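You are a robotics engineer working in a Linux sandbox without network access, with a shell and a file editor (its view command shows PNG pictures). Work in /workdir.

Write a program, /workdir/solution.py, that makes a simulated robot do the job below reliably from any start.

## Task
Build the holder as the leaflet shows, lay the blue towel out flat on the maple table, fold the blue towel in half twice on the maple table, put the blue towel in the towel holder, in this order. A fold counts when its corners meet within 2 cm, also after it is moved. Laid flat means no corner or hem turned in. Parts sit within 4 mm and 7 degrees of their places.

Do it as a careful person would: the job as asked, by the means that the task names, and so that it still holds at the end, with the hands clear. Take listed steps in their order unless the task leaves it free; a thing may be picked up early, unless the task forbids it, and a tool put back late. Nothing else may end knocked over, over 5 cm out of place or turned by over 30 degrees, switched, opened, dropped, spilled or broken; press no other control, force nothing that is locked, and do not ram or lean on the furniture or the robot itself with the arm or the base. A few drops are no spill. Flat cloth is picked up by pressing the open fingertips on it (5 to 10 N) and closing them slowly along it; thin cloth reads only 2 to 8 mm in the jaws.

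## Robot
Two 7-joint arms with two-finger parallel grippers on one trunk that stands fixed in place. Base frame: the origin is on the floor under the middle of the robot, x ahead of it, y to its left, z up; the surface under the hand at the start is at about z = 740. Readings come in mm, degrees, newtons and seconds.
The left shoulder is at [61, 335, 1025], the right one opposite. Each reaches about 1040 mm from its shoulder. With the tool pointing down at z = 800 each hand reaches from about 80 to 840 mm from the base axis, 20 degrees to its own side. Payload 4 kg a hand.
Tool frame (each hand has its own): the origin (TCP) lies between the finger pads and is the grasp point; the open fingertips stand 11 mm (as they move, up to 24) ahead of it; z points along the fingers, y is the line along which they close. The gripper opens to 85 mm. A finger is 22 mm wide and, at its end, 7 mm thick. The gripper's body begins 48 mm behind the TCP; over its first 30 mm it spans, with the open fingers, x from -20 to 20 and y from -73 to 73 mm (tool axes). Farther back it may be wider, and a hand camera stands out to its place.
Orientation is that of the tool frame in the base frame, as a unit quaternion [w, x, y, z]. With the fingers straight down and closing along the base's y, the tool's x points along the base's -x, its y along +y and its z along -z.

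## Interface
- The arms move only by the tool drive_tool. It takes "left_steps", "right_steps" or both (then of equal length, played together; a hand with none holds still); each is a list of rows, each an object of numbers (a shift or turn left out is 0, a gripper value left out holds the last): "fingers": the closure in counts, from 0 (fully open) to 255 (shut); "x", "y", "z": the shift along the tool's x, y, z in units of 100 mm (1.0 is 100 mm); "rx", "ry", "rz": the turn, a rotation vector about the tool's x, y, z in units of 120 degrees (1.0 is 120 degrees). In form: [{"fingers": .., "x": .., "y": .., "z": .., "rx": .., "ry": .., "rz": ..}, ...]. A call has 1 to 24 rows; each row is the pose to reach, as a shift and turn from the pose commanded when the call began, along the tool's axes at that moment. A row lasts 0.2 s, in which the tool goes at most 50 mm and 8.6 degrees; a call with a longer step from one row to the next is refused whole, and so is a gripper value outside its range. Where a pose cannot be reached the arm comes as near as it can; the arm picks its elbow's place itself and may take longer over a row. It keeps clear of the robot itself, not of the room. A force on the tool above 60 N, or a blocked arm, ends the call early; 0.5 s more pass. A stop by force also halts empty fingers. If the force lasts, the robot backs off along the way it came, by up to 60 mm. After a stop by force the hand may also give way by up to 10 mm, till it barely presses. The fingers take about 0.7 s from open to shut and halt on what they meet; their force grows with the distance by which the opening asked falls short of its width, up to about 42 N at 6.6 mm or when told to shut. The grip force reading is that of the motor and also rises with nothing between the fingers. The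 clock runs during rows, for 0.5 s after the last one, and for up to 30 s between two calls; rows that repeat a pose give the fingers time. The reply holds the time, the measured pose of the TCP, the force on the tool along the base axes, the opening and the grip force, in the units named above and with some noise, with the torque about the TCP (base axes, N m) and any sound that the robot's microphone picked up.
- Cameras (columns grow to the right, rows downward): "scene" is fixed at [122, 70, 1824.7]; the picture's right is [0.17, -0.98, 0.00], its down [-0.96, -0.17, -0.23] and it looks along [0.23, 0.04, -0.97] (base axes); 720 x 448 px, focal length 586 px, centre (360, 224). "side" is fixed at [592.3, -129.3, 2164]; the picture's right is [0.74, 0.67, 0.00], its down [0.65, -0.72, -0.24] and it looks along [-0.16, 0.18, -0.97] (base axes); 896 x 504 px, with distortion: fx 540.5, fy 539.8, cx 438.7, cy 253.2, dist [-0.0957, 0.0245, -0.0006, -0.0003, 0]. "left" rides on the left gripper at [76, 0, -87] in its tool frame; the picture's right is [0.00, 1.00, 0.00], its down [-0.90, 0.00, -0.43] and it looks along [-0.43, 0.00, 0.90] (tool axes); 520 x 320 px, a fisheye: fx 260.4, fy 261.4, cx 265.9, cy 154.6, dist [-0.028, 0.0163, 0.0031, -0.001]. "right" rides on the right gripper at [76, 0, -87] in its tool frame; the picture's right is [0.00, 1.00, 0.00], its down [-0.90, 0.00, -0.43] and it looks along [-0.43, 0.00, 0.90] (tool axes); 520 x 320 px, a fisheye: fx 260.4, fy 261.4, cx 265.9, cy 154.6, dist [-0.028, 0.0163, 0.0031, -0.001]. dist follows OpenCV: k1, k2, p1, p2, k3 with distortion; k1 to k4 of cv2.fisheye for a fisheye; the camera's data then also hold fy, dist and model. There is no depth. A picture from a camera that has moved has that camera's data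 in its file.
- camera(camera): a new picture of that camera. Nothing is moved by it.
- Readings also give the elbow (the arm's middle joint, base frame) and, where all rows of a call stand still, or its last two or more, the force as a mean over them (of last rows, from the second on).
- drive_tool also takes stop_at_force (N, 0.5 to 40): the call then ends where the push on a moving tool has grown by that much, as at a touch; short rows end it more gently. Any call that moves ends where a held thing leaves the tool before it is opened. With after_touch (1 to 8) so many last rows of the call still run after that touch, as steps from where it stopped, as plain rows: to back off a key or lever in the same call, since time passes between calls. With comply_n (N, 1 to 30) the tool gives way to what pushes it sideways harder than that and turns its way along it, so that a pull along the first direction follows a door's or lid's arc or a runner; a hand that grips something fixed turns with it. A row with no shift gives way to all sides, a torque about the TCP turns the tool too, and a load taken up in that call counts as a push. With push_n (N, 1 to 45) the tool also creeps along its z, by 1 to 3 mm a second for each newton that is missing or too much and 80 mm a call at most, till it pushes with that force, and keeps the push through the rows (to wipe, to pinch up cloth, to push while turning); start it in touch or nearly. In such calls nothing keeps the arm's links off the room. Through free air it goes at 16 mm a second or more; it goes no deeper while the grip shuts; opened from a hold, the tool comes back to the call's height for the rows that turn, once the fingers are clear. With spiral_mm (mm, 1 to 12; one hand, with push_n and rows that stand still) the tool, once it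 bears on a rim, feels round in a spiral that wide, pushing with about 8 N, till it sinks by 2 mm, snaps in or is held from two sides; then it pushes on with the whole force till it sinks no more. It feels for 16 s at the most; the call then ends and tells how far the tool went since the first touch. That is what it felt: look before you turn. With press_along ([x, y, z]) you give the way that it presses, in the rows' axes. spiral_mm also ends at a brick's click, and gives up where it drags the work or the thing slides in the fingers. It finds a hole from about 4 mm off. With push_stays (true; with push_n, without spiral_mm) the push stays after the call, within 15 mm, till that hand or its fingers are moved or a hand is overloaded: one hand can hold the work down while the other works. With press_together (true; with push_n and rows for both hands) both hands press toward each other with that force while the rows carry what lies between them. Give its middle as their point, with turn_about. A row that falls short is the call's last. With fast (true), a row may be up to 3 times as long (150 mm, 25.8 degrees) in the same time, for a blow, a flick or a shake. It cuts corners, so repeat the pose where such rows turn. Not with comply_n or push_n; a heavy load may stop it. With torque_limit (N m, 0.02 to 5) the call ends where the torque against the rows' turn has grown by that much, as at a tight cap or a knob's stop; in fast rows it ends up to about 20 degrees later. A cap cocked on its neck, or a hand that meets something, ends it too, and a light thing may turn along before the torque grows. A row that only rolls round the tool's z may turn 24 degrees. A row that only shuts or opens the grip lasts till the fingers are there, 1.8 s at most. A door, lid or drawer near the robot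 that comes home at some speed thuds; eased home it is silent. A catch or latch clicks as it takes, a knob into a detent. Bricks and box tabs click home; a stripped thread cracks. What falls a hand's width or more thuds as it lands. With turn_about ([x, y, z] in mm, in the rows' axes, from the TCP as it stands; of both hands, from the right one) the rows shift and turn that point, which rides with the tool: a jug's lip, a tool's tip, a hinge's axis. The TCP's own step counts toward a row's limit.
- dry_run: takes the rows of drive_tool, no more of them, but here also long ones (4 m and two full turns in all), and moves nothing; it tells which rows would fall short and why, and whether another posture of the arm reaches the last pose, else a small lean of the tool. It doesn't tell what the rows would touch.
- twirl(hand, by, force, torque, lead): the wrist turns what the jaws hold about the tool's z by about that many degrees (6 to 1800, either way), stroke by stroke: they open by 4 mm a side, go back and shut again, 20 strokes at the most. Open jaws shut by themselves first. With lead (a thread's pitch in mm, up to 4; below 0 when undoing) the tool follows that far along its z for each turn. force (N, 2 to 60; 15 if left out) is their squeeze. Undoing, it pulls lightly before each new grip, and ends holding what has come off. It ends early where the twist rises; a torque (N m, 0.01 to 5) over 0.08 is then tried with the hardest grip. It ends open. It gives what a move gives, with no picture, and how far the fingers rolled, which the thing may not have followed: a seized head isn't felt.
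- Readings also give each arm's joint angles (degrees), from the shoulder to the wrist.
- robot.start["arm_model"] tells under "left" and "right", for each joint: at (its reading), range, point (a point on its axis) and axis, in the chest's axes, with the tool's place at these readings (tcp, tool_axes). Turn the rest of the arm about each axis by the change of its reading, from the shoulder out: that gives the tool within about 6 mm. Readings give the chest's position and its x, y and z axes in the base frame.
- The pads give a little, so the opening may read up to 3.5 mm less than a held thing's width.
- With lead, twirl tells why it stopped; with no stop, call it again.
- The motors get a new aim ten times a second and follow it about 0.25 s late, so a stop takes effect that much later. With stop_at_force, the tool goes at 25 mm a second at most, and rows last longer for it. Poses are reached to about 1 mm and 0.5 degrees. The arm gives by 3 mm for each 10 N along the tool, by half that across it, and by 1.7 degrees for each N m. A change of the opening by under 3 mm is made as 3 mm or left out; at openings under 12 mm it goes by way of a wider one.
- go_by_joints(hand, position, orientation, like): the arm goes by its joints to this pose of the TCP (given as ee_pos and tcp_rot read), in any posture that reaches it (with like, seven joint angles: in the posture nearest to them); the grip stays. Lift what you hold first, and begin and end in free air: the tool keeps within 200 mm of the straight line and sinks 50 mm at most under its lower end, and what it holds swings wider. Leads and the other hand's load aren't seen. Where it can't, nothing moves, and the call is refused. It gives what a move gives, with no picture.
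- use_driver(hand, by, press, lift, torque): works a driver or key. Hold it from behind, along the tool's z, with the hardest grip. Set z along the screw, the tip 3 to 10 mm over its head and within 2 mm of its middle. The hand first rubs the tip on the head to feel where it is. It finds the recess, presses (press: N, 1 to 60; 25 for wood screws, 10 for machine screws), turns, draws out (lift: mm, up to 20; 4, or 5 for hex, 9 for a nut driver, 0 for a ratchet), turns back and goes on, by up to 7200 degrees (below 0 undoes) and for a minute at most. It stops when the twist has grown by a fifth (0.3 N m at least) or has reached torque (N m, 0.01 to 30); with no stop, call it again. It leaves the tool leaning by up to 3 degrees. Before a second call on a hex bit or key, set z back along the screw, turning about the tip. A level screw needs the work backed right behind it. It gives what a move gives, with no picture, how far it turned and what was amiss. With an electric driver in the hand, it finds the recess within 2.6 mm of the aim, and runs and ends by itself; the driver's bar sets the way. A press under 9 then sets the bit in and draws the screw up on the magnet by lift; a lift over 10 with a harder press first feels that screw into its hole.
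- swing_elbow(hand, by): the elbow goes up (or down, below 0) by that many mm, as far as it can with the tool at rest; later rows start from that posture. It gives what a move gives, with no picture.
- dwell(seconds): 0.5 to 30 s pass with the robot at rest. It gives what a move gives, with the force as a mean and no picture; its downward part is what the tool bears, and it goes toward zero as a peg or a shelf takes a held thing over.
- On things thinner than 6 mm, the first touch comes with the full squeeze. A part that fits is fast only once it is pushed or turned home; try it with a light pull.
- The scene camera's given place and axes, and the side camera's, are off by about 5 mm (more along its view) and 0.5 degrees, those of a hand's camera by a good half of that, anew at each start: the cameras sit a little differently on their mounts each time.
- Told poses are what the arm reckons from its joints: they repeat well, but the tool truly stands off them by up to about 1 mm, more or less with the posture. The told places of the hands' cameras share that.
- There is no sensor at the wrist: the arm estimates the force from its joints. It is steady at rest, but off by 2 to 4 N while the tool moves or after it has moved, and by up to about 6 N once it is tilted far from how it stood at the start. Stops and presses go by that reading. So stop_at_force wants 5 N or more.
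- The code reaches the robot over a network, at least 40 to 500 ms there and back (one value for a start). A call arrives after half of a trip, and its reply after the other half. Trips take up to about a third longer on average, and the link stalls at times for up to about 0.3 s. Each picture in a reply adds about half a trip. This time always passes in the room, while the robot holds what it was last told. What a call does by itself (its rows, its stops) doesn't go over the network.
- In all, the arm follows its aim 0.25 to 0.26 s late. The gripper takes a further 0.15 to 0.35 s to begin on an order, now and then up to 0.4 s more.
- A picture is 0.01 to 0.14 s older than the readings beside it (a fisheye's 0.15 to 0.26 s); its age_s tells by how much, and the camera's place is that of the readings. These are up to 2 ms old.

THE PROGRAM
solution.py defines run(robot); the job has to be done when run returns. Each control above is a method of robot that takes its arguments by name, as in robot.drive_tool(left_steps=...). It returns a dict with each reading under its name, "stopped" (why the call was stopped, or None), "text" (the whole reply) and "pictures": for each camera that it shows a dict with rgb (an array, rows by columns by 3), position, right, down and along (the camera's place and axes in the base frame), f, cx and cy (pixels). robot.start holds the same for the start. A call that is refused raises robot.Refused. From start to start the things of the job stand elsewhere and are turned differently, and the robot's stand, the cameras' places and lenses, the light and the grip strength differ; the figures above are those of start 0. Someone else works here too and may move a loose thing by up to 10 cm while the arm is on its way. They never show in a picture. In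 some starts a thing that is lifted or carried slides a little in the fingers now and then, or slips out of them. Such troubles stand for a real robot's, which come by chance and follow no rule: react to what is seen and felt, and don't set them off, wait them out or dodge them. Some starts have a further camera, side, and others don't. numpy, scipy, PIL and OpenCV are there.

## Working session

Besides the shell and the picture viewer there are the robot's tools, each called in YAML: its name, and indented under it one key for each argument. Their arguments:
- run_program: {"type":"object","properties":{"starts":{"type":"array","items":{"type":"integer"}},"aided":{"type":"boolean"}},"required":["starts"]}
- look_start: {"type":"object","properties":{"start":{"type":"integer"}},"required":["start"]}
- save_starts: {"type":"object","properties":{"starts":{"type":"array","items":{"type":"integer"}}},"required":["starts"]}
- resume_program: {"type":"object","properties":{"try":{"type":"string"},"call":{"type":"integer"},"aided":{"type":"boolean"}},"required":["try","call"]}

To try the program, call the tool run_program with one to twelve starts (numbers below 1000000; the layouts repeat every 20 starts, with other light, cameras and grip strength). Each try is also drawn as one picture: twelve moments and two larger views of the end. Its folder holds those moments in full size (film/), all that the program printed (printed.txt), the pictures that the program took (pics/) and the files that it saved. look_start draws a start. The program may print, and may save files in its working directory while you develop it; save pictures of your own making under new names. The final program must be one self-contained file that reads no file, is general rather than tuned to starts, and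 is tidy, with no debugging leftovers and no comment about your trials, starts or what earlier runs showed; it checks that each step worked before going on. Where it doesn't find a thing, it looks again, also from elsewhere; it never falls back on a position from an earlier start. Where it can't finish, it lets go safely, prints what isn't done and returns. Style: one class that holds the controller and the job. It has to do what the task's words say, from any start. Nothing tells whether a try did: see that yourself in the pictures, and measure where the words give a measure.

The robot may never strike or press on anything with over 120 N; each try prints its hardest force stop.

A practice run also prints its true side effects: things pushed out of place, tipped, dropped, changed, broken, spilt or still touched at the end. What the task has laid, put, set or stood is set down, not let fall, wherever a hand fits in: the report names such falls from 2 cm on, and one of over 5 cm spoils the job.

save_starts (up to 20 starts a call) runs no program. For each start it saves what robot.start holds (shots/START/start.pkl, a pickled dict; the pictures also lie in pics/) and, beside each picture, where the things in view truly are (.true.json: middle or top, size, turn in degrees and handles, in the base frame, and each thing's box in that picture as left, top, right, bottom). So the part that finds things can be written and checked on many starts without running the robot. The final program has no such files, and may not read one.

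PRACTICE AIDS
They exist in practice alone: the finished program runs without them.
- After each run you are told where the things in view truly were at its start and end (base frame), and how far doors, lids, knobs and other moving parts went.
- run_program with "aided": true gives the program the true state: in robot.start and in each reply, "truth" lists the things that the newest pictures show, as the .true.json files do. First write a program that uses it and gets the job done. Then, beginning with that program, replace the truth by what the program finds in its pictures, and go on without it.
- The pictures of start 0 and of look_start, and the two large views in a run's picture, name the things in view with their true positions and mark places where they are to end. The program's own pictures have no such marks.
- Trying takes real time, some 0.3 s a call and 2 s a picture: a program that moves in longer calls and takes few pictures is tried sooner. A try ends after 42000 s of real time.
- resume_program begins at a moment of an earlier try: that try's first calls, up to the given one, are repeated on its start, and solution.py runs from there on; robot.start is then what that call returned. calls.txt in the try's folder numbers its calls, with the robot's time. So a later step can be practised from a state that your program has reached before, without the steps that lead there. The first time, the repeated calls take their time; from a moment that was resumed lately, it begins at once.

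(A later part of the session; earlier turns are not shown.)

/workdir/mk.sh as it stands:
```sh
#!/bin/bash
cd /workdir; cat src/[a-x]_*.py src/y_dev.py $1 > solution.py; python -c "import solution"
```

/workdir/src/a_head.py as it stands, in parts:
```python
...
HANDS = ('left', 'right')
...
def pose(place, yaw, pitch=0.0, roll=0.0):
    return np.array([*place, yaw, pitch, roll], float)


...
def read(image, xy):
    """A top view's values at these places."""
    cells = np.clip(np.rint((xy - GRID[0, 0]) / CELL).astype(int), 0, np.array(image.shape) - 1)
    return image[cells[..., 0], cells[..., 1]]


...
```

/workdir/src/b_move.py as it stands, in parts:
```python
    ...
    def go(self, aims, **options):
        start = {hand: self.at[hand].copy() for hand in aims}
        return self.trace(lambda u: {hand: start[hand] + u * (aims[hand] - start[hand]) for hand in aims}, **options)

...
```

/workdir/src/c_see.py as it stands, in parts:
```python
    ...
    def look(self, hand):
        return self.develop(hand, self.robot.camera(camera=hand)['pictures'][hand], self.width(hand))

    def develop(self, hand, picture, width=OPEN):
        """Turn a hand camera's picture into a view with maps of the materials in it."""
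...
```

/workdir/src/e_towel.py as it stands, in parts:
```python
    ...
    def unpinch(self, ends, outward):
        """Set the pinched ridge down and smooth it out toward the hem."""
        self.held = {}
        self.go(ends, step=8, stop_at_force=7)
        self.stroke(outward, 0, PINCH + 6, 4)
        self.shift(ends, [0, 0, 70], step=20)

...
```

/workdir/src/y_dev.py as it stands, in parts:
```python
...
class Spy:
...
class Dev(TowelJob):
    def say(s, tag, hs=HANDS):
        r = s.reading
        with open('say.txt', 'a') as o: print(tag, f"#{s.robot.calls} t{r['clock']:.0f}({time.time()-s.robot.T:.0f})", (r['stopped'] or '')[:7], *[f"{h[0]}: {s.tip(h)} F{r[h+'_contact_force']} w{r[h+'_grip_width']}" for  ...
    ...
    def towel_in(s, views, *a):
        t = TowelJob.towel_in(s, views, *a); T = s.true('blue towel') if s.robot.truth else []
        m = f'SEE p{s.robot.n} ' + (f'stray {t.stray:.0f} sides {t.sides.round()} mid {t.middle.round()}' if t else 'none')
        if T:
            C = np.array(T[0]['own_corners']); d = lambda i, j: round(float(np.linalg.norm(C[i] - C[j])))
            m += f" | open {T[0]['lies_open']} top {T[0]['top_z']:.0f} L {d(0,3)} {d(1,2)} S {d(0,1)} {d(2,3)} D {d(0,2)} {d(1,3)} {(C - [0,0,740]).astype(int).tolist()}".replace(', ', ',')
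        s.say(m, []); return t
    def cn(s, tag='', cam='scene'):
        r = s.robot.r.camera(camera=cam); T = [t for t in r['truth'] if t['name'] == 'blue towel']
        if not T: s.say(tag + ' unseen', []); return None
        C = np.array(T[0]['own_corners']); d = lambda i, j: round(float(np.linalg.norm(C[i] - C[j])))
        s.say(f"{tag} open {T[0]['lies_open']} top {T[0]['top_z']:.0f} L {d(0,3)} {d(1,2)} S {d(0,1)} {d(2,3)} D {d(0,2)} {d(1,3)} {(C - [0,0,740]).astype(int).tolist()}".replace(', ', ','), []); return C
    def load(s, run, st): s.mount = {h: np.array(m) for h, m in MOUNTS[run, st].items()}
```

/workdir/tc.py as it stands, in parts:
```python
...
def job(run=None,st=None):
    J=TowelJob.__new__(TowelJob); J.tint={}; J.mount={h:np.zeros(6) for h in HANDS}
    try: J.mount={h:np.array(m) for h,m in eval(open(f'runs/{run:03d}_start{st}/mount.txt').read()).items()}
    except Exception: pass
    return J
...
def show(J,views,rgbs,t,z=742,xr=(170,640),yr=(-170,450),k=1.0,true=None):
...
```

resume_program:
  try: "039_start22"
  call: 89
  aided: true

```text
start 22: the program ran to its end; ended at 195 s after 15 calls; force stops 0; side effects: dish towel is still touched; picture: runs/040_start22/film.png
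truly, at the start (base frame, mm): towel holder middle [371.0, -204.0, 749.0], turned -99.0 degrees; side slat middle [383.0, 508.0, 782.0], turned -76.0 degrees; side slat middle [392.0, 469.0, 782.0], turned -76.0 degrees; cross slat middle [402.0, 430.0, 786.0], turned -76.0 degrees; blue towel middle [382.0, 136.0, 761.0], its own corners [[458.0, 46.0, 741.0], [402.0, 133.0, 741.0], [352.0, 297.0, 741.0], [470.0, 141.0, 741.0]], 27% lying open; maple table top [585.0, 120.0, 740.0], turned -90.0 degrees; towel holder top [353.0, -201.0, 759.0], turned -99.0 degrees; slat board middle [392.0, 469.0, 754.0], turned -76.0 degrees; towel holder leaflet middle [717.0, 127.0, 873.0], turned -93.0 degrees
truly, at the end (base frame, mm): towel holder middle [371.0, -204.0, 749.0], turned -99.0 degrees; side slat middle [383.0, 508.0, 782.0], turned -76.0 degrees; side slat middle [392.0, 469.0, 782.0], turned -76.0 degrees; cross slat middle [402.0, 430.0, 786.0], turned -76.0 degrees; blue towel middle [154.0, 155.0, 913.0], its own corners [[191.0, -5.0, 998.0], [162.0, -28.0, 803.0], [169.0, 347.0, 795.0], [186.0, 314.0, 1008.0]], 22% lying open; maple table top [585.0, 120.0, 740.0], turned -90.0 degrees; towel holder top [353.0, -201.0, 759.0], turned -99.0 degrees; slat board middle [392.0, 469.0, 754.0], turned -76.0 degrees
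start open 0.23 top 1029 L 317 379 S 198 216 D 407 400 [[191,-3,258],[164,-29,64],[165,350,57],[186,314,269]] #0 t177(2) 
wait open 0.23 top 1029 L 317 379 S 199 216 D 407 401 [[191,-3,258],[158,-29,63],[163,350,57],[186,314,269]] #1 t182(41) 
z60 open 0.23 top 1029 L 317 380 S 200 217 D 409 401 [[192,-3,258],[158,-29,63],[163,351,56],[186,314,269]] #2 t185(65) 
z60 rest open 0.23 top 1029 L 318 380 S 200 217 D 409 401 [[192,-4,258],[157,-29,63],[163,351,56],[186,314,269]] #3 t187(79) 
x60 open 0.3 top 1029 L 317 368 S 198 223 D 407 396 [[192,-4,257],[144,-24,66],[129,344,56],[186,313,269]] #4 t189(95) 
x60 rest open 0.24 top 1029 L 316 365 S 200 216 D 398 398 [[192,-3,257],[155,-26,62],[166,339,56],[187,313,269]] #5 t191(110) 
x100 slow open 0.41 top 1029 L 318 343 S 219 220 D 392 392 [[191,-4,257],[71,-7,74],[147,327,52],[186,314,268]] #6 t193(132) 
x100 slow rest open 0.23 top 1029 L 319 373 S 202 216 D 404 402 [[191,-5,258],[142,-29,63],[168,343,55],[186,314,268]] #7 t195(148)
```

View /workdir/runs/040_start22/film.png

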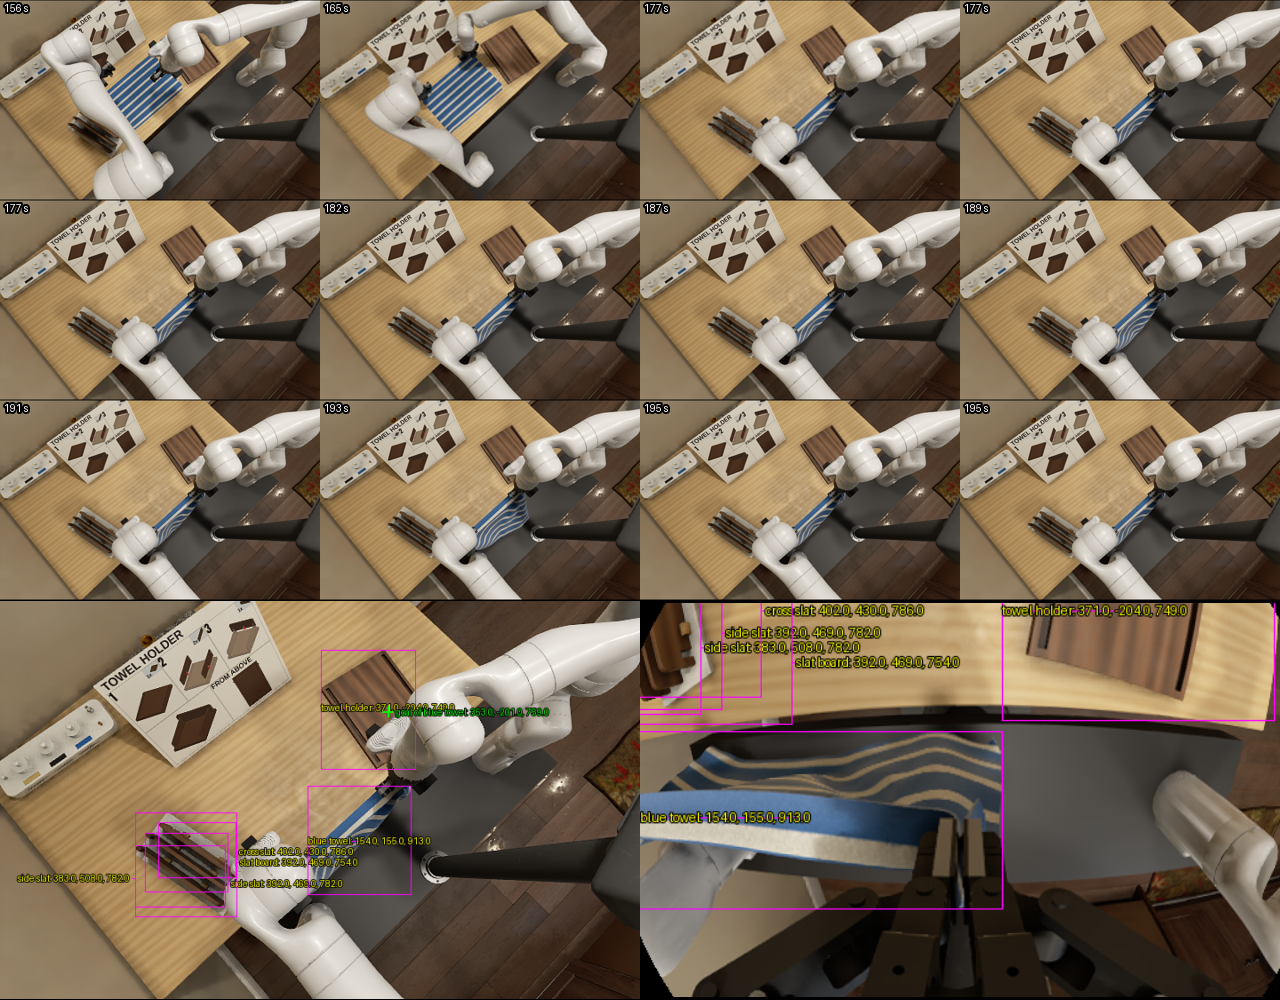

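```bash
cd /workdir && ls runs/040_start22/film; python -c "
import cv2,glob
f=sorted(glob.glob('runs/040_start22/film/*'));print([cv2.imread(x).shape for x in f[-2:]])
im=cv2.imread('runs/040_start22/film.png')[730:860,880:1030]; cv2.imwrite('v/a.png',cv2.resize(im,None,fx=5,fy=5,interpolation=cv2.INTER_CUBIC))"
```

```text
00_156s.png
01_165s.png
02_177s.png
03_177s.png
04_177s.png
05_182s.png
06_187s.png
07_189s.png
08_191s.png
09_193s.png
10_195s.png
11_195s.png
[(400, 640, 3), (400, 640, 3)]
```

View /workdir/v/a.png

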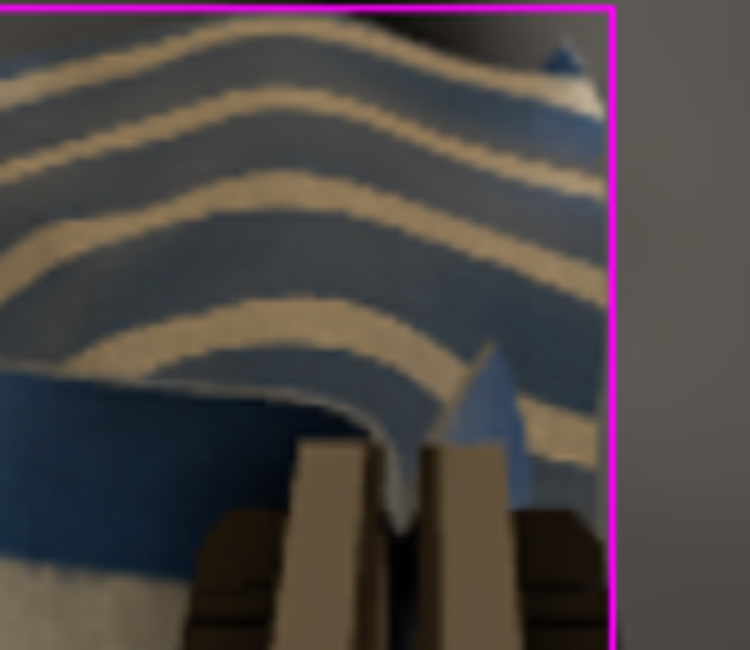

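```bash
cd /workdir && cat > e28.py <<'E'
def run(robot):
    J = Dev(Spy(robot)); J.cn('start')
    mid = (J.at['left'][1] + J.at['right'][1]) / 2; gap = J.at['left'][1] - J.at['right'][1]
    P = lambda x, z, p: {h: pose([x, mid + sg * gap / 2, z], -180, p) for h, sg in zip(HANDS, (1, -1))}
    J.go(P(175, 860, 30), step=20, ease=True); J.cn('down'); J.look('right')
    J.say(str(J.reading['left_joint angles']))
    for x, z, p in ((250, 860, 20), (300, 860, 10), (330, 860, 0), (360, 860, 0), (400, 860, 0), (460, 850, 0), (520, 810, 0), (555, 752, 0)):
        J.go(P(x, z, p), step=12); J.cn(f'{x} {z}')
    J.unpinch(P(555, 740, 0), {'left': (0, 1), 'right': (0, -1)}); J.cn('end')
    print(open('say.txt').read())
E
./mk.sh e28.py
```

```text
(no output)
```

resume_program:
  try: "039_start22"
  call: 89
  aided: true

```text
start 22: the program ran to its end; ended at 203 s after 25 calls; force stops 0; side effects: none; picture: runs/041_start22/film.png
truly, at the start (base frame, mm): towel holder middle [371.0, -204.0, 749.0], turned -99.0 degrees; side slat middle [383.0, 508.0, 782.0], turned -76.0 degrees; side slat middle [392.0, 469.0, 782.0], turned -76.0 degrees; cross slat middle [402.0, 430.0, 786.0], turned -76.0 degrees; blue towel middle [382.0, 136.0, 761.0], its own corners [[458.0, 46.0, 741.0], [402.0, 133.0, 741.0], [352.0, 297.0, 741.0], [470.0, 141.0, 741.0]], 27% lying open; maple table top [585.0, 120.0, 740.0], turned -90.0 degrees; towel holder top [353.0, -201.0, 759.0], turned -99.0 degrees; slat board middle [392.0, 469.0, 754.0], turned -76.0 degrees; towel holder leaflet middle [717.0, 127.0, 873.0], turned -93.0 degrees
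truly, at the end (base frame, mm): towel holder middle [371.0, -204.0, 749.0], turned -99.0 degrees; side slat middle [383.0, 508.0, 782.0], turned -76.0 degrees; side slat middle [392.0, 469.0, 782.0], turned -76.0 degrees; cross slat middle [402.0, 430.0, 786.0], turned -76.0 degrees; blue towel middle [430.0, 151.0, 741.0], its own corners [[566.0, -47.0, 741.0], [294.0, -44.0, 741.0], [296.0, 351.0, 742.0], [567.0, 343.0, 741.0]], 100% lying open; maple table top [585.0, 120.0, 740.0], turned -90.0 degrees; towel holder top [353.0, -201.0, 759.0], turned -99.0 degrees; towel holder leaflet middle [717.0, 127.0, 873.0], turned -93.0 degrees; slat board middle [392.0, 469.0, 754.0], turned -76.0 degrees; faucet base middle [905.0, 120.0, 798.0], turned -90.0 degrees; filter base middle [894.0, 546.0, 772.0], turned -94.0 degrees
start open 0.23 top 1029 L 317 378 S 198 216 D 407 399 [[191,-3,258],[163,-28,64],[165,350,57],[186,314,269]] #0 t177(2) 
down open 0.37 top 885 L 317 376 S 96 122 D 370 355 [[177,-4,101],[146,-26,13],[141,350,1],[177,313,112]] #1 t180(28) 
[-3.6, 19.3, -12.0, 132.5, -0.7, 58.6, -8.5] #2 t180(30)  l: [174.3 297.7 859.7] F[-1.6, -0.2, 1.2] w2.4 r: [175.8   2.  859.9] F[0.4, -0.5, 1.8] w2.4
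250 860 open 0.52 top 883 L 318 379 S 144 161 D 385 373 [[255,-4,102],[145,-28,12],[144,351,1],[254,314,113]] #3 t182(51) 
300 860 open 0.47 top 880 L 318 383 S 189 221 D 411 398 [[308,-4,103],[194,-35,-44],[176,347,-64],[304,314,113]] #4 t184(66) 
330 860 open 0.57 top 876 L 315 386 S 213 230 D 417 409 [[341,-1,104],[194,-35,-47],[183,351,-55],[335,314,114]] #5 t185(81) 
360 860 open 0.66 top 875 L 316 386 S 233 245 D 425 421 [[372,-2,103],[184,-38,-29],[171,348,-31],[365,314,114]] #6 t187(93) 
400 860 open 0.7 top 876 L 316 395 S 223 232 D 419 422 [[412,-2,104],[220,-48,1],[204,347,2],[405,314,113]] #7 t188(109) 
460 850 open 0.77 top 865 L 316 394 S 235 239 D 424 427 [[471,-2,94],[260,-46,1],[251,348,1],[465,314,103]] #8 t190(128) 
520 810 open 0.85 top 826 L 317 395 S 254 255 D 433 438 [[531,-1,54],[287,-46,1],[281,349,2],[526,316,63]] #9 t193(155) 
555 752 open 0.92 top 768 L 322 397 S 273 264 D 450 444 [[566,-10,1],[295,-45,1],[298,352,2],[559,312,7]] #10 t196(180) 
end open 1.0 top 749 L 390 395 S 272 271 D 481 474 [[566,-47,1],[294,-44,1],[296,351,2],[567,343,1]] #14 t202(231)
```

```bash
cd /workdir && for f in e6.py e7.py; do echo "## $f"; cat $f; done; for r in 008 009 010; do echo "## $r"; cat runs/${r}_start0/printed.txt | cut -c1-170 | head -12; done
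cat > t12.py <<'E'
from tc import *
run,st=34,22
J=job(run,st); fs=sorted(glob.glob(f'runs/{run:03d}_start{st}/p*.pkl'))
for h in HANDS:
    f=[f for f in fs if h in f][0]; J.develop(h,pickle.load(open(f,'rb')))
fs=[f for f in fs if 'seetowel' in f][:2]
cs=[pickle.load(open(f,'rb')) for f in fs]; vs=[J.develop(h,c) for h,c in zip(HANDS,cs)]; t=J.towel_in(vs)
T=[x for x in cs[1]['truth'] if x['name']=='blue towel'][0]
cv2.imwrite('v/a.png',show(J,vs,[c['rgb'] for c in cs],t,k=3,yr=(10,330),xr=(290,500),true=T['own_corners']))
E
python t12.py
```

```text
## e6.py
def run(robot):
    b = Base(robot); print(b.ang)
    b.move(left=([400,245,1170],-250),right=([400,50,1170],(-90,-60,0)),step=10); b.say('a'); b.snap('scene'); b.tw()
    b.move(left=([560,235,1150],(-250,0,0)),right=([560,40,1150],(-90,-60,0)),step=25); b.say('a'); b.snap('scene'); b.tw()
    b.move(left=([400,235,950],),right=([400,40,950],(-90,-40,0)),step=25); b.say('a'); b.snap('scene'); b.tw()
    b.move(left=([300,235,850],(-250,0,20)),right=([300,40,850],(-90,-20,-20)),step=25); b.say('a')
    b.move(left=([200,235,790],(-250,0,30)),right=([200,40,790],(-90,-10,-30)),step=25); b.say('a'); b.snap('side'); b.tw()
    b.grip(HANDS,[120])
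    b.move(left=([200,235,860],),right=([200,40,860],)); b.say('a')
    b.move(left=([400,450,1000],-180),right=([420,-250,1000],-90)); b.say('a')
    b.snap('scene');b.snap('side'); b.tw()
    b.move(left=([400,140,1000],(-180,-20),0)); b.say('a')
    b.snap('left')
## e7.py
def run(robot):
    b = Base(robot)
    b.move(left=([400,450,1000],-180),right=([420,0,900],-90))
    h='right'
    hem=lambda x: 25+(534-x)*21/391
    for tag,x,d,yaw,w in [('along70',490,14,-90,70),('along45',400,14,-90,45),('perp60',330,38,-180,60),('perpoff',440,12,-180,60)]:
        y=hem(x)+d
        b.pin({h:(x,y,yaw)},w); b.snap(h,tag)
        p=b.pos(h)
        b.move(right=(p+[0,0,50],),step=25); b.say(tag,[h]); b.snap(h,tag); b.tw()
        b.move(right=(p+[0,0,1],),step=25)
        b.follow({h:[(p+[0,0,1+ext(v)-24],b.ang[h],255*(1-v/85)) for v in np.linspace(0,w,7)[1:]]}); b.say('  open',[h])
        b.move(right=(p+[0,0,70],)); b.snap(h,tag); b.tw()
## 008
{'left': array([-250.04974656,   -0.        ,    0.        ]), 'right': array([-8.99297797e+01, -5.99119523e+01,  4.04698040e-02])}
a t 40.1 (5)  l: [400.3, 244.1, 1170.5] F[0.1, -4.3, 0.0] w1.5 r: [399.8, 51.2, 1169.5] F[1.9, 2.2, -1.9] w1.9
   towel {'top_z': 1174.0, 'own_corners': [[359.0, 46.0, 790.0], [438.0, 180.0, 779.0], [394.0, 222.0, 1131.0], [400.0, 54.0, 1161.0]], 'lies_open': 0.09}
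a t 42.5 (18)  l: [559.8, 233.1, 1149.9] F[-1.4, -4.3, 0.0] w1.5 r: [560.2, 40.9, 1148.7] F[1.4, 2.0, -1.6] w1.9
   towel {'top_z': 1154.0, 'own_corners': [[565.0, 14.0, 768.0], [604.0, 175.0, 759.0], [554.0, 211.0, 1110.0], [560.0, 44.0, 1141.0]], 'lies_open': 0.09}
a t 45.6 (34)  l: [400.0, 234.7, 950.4] F[0.7, -3.8, -0.5] w1.5 r: [399.3, 42.3, 950.0] F[2.6, 2.1, -0.2] w1.9
   towel {'top_z': 948.0, 'own_corners': [[548.0, 19.0, 741.0], [591.0, 171.0, 741.0], [396.0, 212.0, 909.0], [399.0, 42.0, 941.0]], 'lies_open': 0.37}
   SHORT right 3.0099833886584695 0.6108698025694399 [40.0, 34.3, 3.2, 108.2, -41.9, 48.7, 80.4] ['left_grip_width: 1.5', 'left_finger_force: 41.7', 'right_grip_width: 1.
a t 47.8 (48)  l: [300.6, 234.6, 850.8] F[-1.0, -5.0, -1.9] w1.5 r: [299.9, 42.9, 850.8] F[0.0, 3.7, -0.4] w1.9
a t 49.5 (59)  l: [200.5, 235.9, 791.1] F[0.2, -7.0, -1.7] w1.5 r: [200.6, 41.6, 790.4] F[-0.8, 5.3, 0.3] w1.5
   towel {'top_z': 784.0, 'own_corners': [[539.0, 27.0, 745.0], [533.0, 199.0, 752.0], [190.0, 211.0, 759.0], [196.0, 37.0, 784.0]], 'lies_open': 0.74}
   SHORT right 3.0659419433511803 1.3701376805355916 [47.5, 42.7, 1.1, 110.6, -42.3, 48.1, 74.9] ['left_grip_width: 45.5', 'left_finger_force: 0.0', 'right_grip_width: 45
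## 009
  press t 64.8 (31)  r: [491.0, 41.5, 757.3] F[-1.2, -2.1, 7.2] w70.7
  shut t 69.9 (60)  r: [490.4, 41.3, 765.3] F[0.0, -0.5, 8.0] w2.2
   SHORT right 2.908607914449773 0.19850818081258792 [47.5, 48.2, 12.6, 78.3, -11.5, 54.6, 57.5] ['left_grip_width: 45.5', 'left_finger_force: 0.0', 'right_grip_width: 2.
along70 t 71.2 (71)  r: [490.3, 41.1, 812.4] F[0.7, 0.2, -1.4] w2.2
   towel {'top_z': 819.0, 'own_corners': [[498.0, 23.0, 774.0], [553.0, 182.0, 749.0], [187.0, 175.0, 760.0], [188.0, 13.0, 741.0]], 'lies_open': 0.7}
  open t 75.3 (97)  r: [490.7, 41.2, 758.3] F[-0.5, 0.1, 0.6] w70.7
   towel {'top_z': 772.0, 'own_corners': [[517.0, 14.0, 741.0], [555.0, 182.0, 744.0], [187.0, 175.0, 760.0], [188.0, 13.0, 741.0]], 'lies_open': 0.73}
  press t 82.2 (116)  r: [400.8, 46.6, 763.1] F[0.8, -1.6, 8.6] w45.1
  shut t 91.8 (185)  r: [399.7, 47.5, 765.4] F[-0.5, -0.4, 6.0] w3.0
   SHORT right 2.6305892875931653 0.2685911727467899 [55.6, 41.8, 12.6, 92.5, -11.5, 46.8, 51.7] ['left_grip_width: 45.5', 'left_finger_force: 0.1', 'right_grip_width: 3.
along45 t 93.2 (196)  r: [400.1, 46.5, 813.0] F[0.3, 0.1, -0.2] w3.0
   towel {'top_z': 804.0, 'own_corners': [[540.0, 2.0, 741.0], [555.0, 181.0, 743.0], [203.0, 154.0, 760.0], [227.0, -8.0, 741.0]], 'lies_open': 0.71}
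## 010
[ 446.51177616  167.10178808  740.         -158.            0.
    0.        ]
  press t 9.2 (20)  r: [447.0, 167.4, 738.4] F[0.5, -1.8, 7.0] w48.5
  shut t 12.7 (37)  r: [448.4, 168.1, 741.5] F[-0.3, -1.7, 7.4] w2.2
  press t 17.2 (60)  l: [356.2, 282.7, 737.8] F[-1.3, 0.4, 9.9] w45.5
  shut t 20.5 (81)  l: [355.4, 282.9, 740.4] F[-0.8, 0.9, 8.7] w13.3
lift t 21.8 (93)  l: [356.2, 283.2, 798.3] F[-1.3, -0.6, -1.7] w13.3 r: [446.1, 166.8, 796.3] F[0.7, 0.6, -0.5] w2.2
   towel {'top_z': 826.0, 'own_corners': [[459.0, 46.0, 741.0], [403.0, 133.0, 741.0], [350.0, 293.0, 799.0], [460.0, 164.0, 780.0]], 'lies_open': 0.24}
up t 24.3 (112)  l: [355.0, 253.6, 999.6] F[-1.5, -1.8, -0.2] w13.3 r: [445.5, 146.2, 1000.5] F[0.8, -1.1, 0.2] w2.2
up t 26.6 (126)  l: [330.4, 219.5, 1169.6] F[-1.4, 0.0, -0.5] w13.3 r: [470.6, 220.5, 1169.2] F[1.0, -1.1, -1.2] w2.2
stretch 152 t 28.1 (136) stopped in row 4 (le l: [323.7, 220.1, 1169.7] F[0.9, -1.0, -0.9] w13.3 r: [475.8, 221.5, 1171.7] F[-0.5, -0.5, -1.6] w2.2
   towel {'top_z': 1198.0, 'own_corners': [[502.0, 205.0, 813.0], [342.0, 223.0, 833.0], [313.0, 222.0, 1170.0], [490.0, 235.0, 1161.0]], 'lies_open': 0.11}
```

View /workdir/v/a.png

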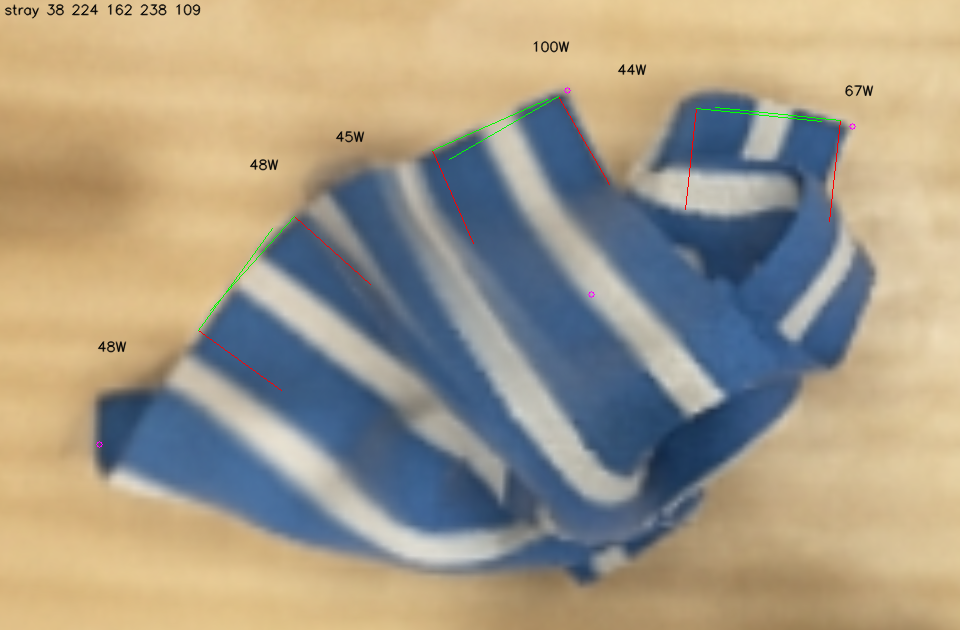

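```bash
cd /workdir && tail -n 14 runs/010_start0/solution.py | cut -c1-250; echo; tail -n 8 runs/011_start0/solution.py | cut -c1-250; cat runs/011_start0/printed.txt | cut -c1-170;  tail -n 8 runs/012_start0/solution.py | cut -c1-250; cat runs/012_start0/printed.txt | cut -c1-170
```

```text
    print(qr)
    b.go({'left':ql+[0,100,200,0,0,0],'right':qr+[0,0,150,0,0,0]}); b.snap('right')
    b.pinch({'right':qr},48); b.snap('right')
    b.pinch({'left':ql},45)
    b.shift(HANDS,[0,0,60],step=25); b.say('lift'); b.snap('right'); b.tw()
    if min(b.width('left'),b.width('right'))<0.5: return
    b.lift_pair([400,200],130,140,1000,step=30); b.say('up')
    b.lift_pair([400,220],180,140,1170,step=30); b.say('up')
    g=b.stretch(300); b.snap('scene'); b.tw()
    b.lift_pair([410,370],180,g-6,1170,step=25,ease=True,hold=4); b.say('start'); b.snap('side'); b.tw()
    b.shift(HANDS,[0,-400,-420],step=26); b.say('laid'); b.snap('side'); b.tw()
    b.shift(HANDS,[0,0,0],widths={h:60 for h in HANDS})
    b.shift(HANDS,[0,0,100])
    b.go({'left':pose([400,150,980],-180,-20),'right':pose([400,-250,1000],-150)},widths={h:85 for h in HANDS}); b.snap('left'); b.tw()

    b = Cloth(robot); print(b.at)
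    for g in (150,160,170,180,190):
        b.lift_pair([400,220],180,g,1170); b.say(f'gap {g}')
    g=180
    b.lift_pair([410,-40],180,g-6,1145,step=25,ease=True,hold=4); b.say('start'); b.snap('side'); b.tw()
    b.shift(HANDS,[0,400,-392],step=26); b.say('laid'); b.snap('side'); b.tw()
    b.unpinch(HANDS,54,{'left':(0,0),'right':(1,0)})
    b.go({'left':pose([400,150,980],-180,-20),'right':pose([400,-250,1000],-150)},widths={h:85 for h in HANDS}); b.snap('left'); b.tw()
{'left': array([ 3.30277407e+02,  2.19574382e+02,  1.16970024e+03, -3.91533819e+01,
        3.11818726e-02,  2.54382784e-01]), 'right': array([ 470.28320176,  220.57790677, 1169.3000033 , -108.86700193,
        -23.93813333,    8.40543248])}
gap 150 t 27.5 (6)  l: [325.4, 221.0, 1170.1] F[0.7, -1.4, 0.5] w13.3 r: [475.1, 219.9, 1170.6] F[0.4, -1.3, -0.9] w2.2
gap 160 t 28.4 (11)  l: [321.6, 221.0, 1170.4] F[5.7, -0.9, -1.7] w13.3 r: [476.6, 221.3, 1172.0] F[-4.9, -1.2, -1.3] w2.2
gap 170 t 29.2 (17)  l: [318.7, 220.8, 1170.4] F[13.6, 0.7, -1.3] w13.3 r: [478.1, 222.0, 1169.9] F[-12.8, -2.9, -0.7] w2.2
   SHORT right 9 1 [58.4, 36.4, 21.0, 35.7, -15.3, 81.8, 24.1] []
gap 180 t 31.2 (28)  l: [305.2, 218.6, 1169.5] F[2.4, 0.3, -0.6] w11.5 r: [499.2, 216.6, 1169.4] F[-2.0, -0.7, -0.8] w2.2
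gap 190 t 32.0 (32)  l: [304.9, 219.8, 1169.6] F[1.6, -0.6, -1.1] w11.5 r: [496.7, 219.8, 1170.2] F[0.0, -0.8, -0.9] w2.2
   SHORT left 50 0 [-87.5, -31.1, -92.9, 65.5, -33.1, 109.4, -159.4] ['left hand out of reach, approached as far as the arm can: row 10 (row 10: the arm would meet the ot
   SHORT right 47 3 [45.0, 34.6, 21.0, 35.2, -12.5, 108.2, 36.8] ['left hand out of reach, approached as far as the arm can: row 10 (row 10: the arm would meet the other 
start t 38.1 (65)  l: [319.1, 10.2, 1148.8] F[0.7, -1.4, -2.3] w11.1 r: [495.6, 7.5, 1150.3] F[0.3, 0.1, 0.0] w2.2
   towel {'top_z': 1166.0, 'own_corners': [[573.0, -36.0, 811.0], [351.0, -10.0, 778.0], [308.0, 12.0, 1150.0], [509.0, 16.0, 1135.0]], 'lies_open': 0.15}
laid t 43.7 (96) stopped in row 22 (l l: [321.2, 399.3, 776.4] F[-3.0, -5.5, 11.8] w11.1 r: [494.5, 404.6, 760.9] F[1.0, -0.6, -0.5] w2.2
   towel {'top_z': 788.0, 'own_corners': [[571.0, 99.0, 741.0], [333.0, 48.0, 741.0], [311.0, 401.0, 777.0], [513.0, 415.0, 755.0]], 'lies_open': 0.72}
  press t 46.4 (116)  l: [321.9, 400.1, 775.8] F[-0.9, -3.7, 3.4] w11.1 r: [495.7, 405.0, 760.0] F[0.9, -1.9, 3.2] w2.2
  open t 48.9 (133)  l: [322.8, 401.1, 772.9] F[0.2, -1.4, 0.7] w54.4 r: [522.7, 405.5, 756.9] F[-1.9, -3.5, 2.8] w54.8
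   towel {'top_z': 786.0, 'own_corners': [[571.0, 99.0, 741.0], [330.0, 50.0, 741.0], [305.0, 416.0, 754.0], [528.0, 413.0, 741.0]], 'lies_open': 0.77}
        s.go({'left':pose([400,y,980],-180,-20),'right':pose([400,-200,950],-150)},widths={h:85 for h in HANDS}); s.snap('left'); return s.tw()
def run(robot):
    b = Cloth(robot)
    g=150
    assert b.carry([410,-50,1135],180,g,20,step=25,ease=True,hold=4); b.say('start'); b.snap('side'); b.tw()
    assert b.carry([410,335,755],180,g,12,step=26); b.say('laid'); b.snap('side'); b.tw()
    b.unpinch(HANDS,54,{'left':(-1,0),'right':(1,0)})
    b.look()
start t 31.0 (29)  l: [335.9, -49.1, 1135.8] F[0.6, 0.8, -1.1] w13.3 r: [485.5, -49.8, 1134.1] F[0.1, -0.6, -1.1] w2.2
   towel {'top_z': 1162.0, 'own_corners': [[515.0, -75.0, 778.0], [338.0, -35.0, 805.0], [325.0, -48.0, 1136.0], [497.0, -35.0, 1121.0]], 'lies_open': 0.11}
laid t 36.4 (65)  l: [332.9, 333.8, 753.9] F[0.6, -0.7, 0.7] w13.3 r: [483.9, 337.1, 756.3] F[-0.8, -0.2, -0.5] w2.2
   towel {'top_z': 781.0, 'own_corners': [[529.0, -37.0, 741.0], [358.0, -4.0, 741.0], [322.0, 335.0, 755.0], [498.0, 349.0, 744.0]], 'lies_open': 0.71}
  press t 38.9 (86)  l: [335.4, 333.8, 743.5] F[-0.9, 0.9, 2.8] w13.3 r: [485.5, 335.8, 746.3] F[-0.2, -0.4, 3.2] w2.2
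  open t 41.4 (100)  l: [310.1, 333.6, 742.9] F[1.9, -2.1, 4.4] w54.0 r: [512.7, 338.0, 741.2] F[0.2, -0.6, 3.4] w54.4
   towel {'top_z': 767.0, 'own_corners': [[529.0, -37.0, 741.0], [358.0, -4.0, 741.0], [325.0, 343.0, 741.0], [548.0, 342.0, 741.0]], 'lies_open': 0.78}
```

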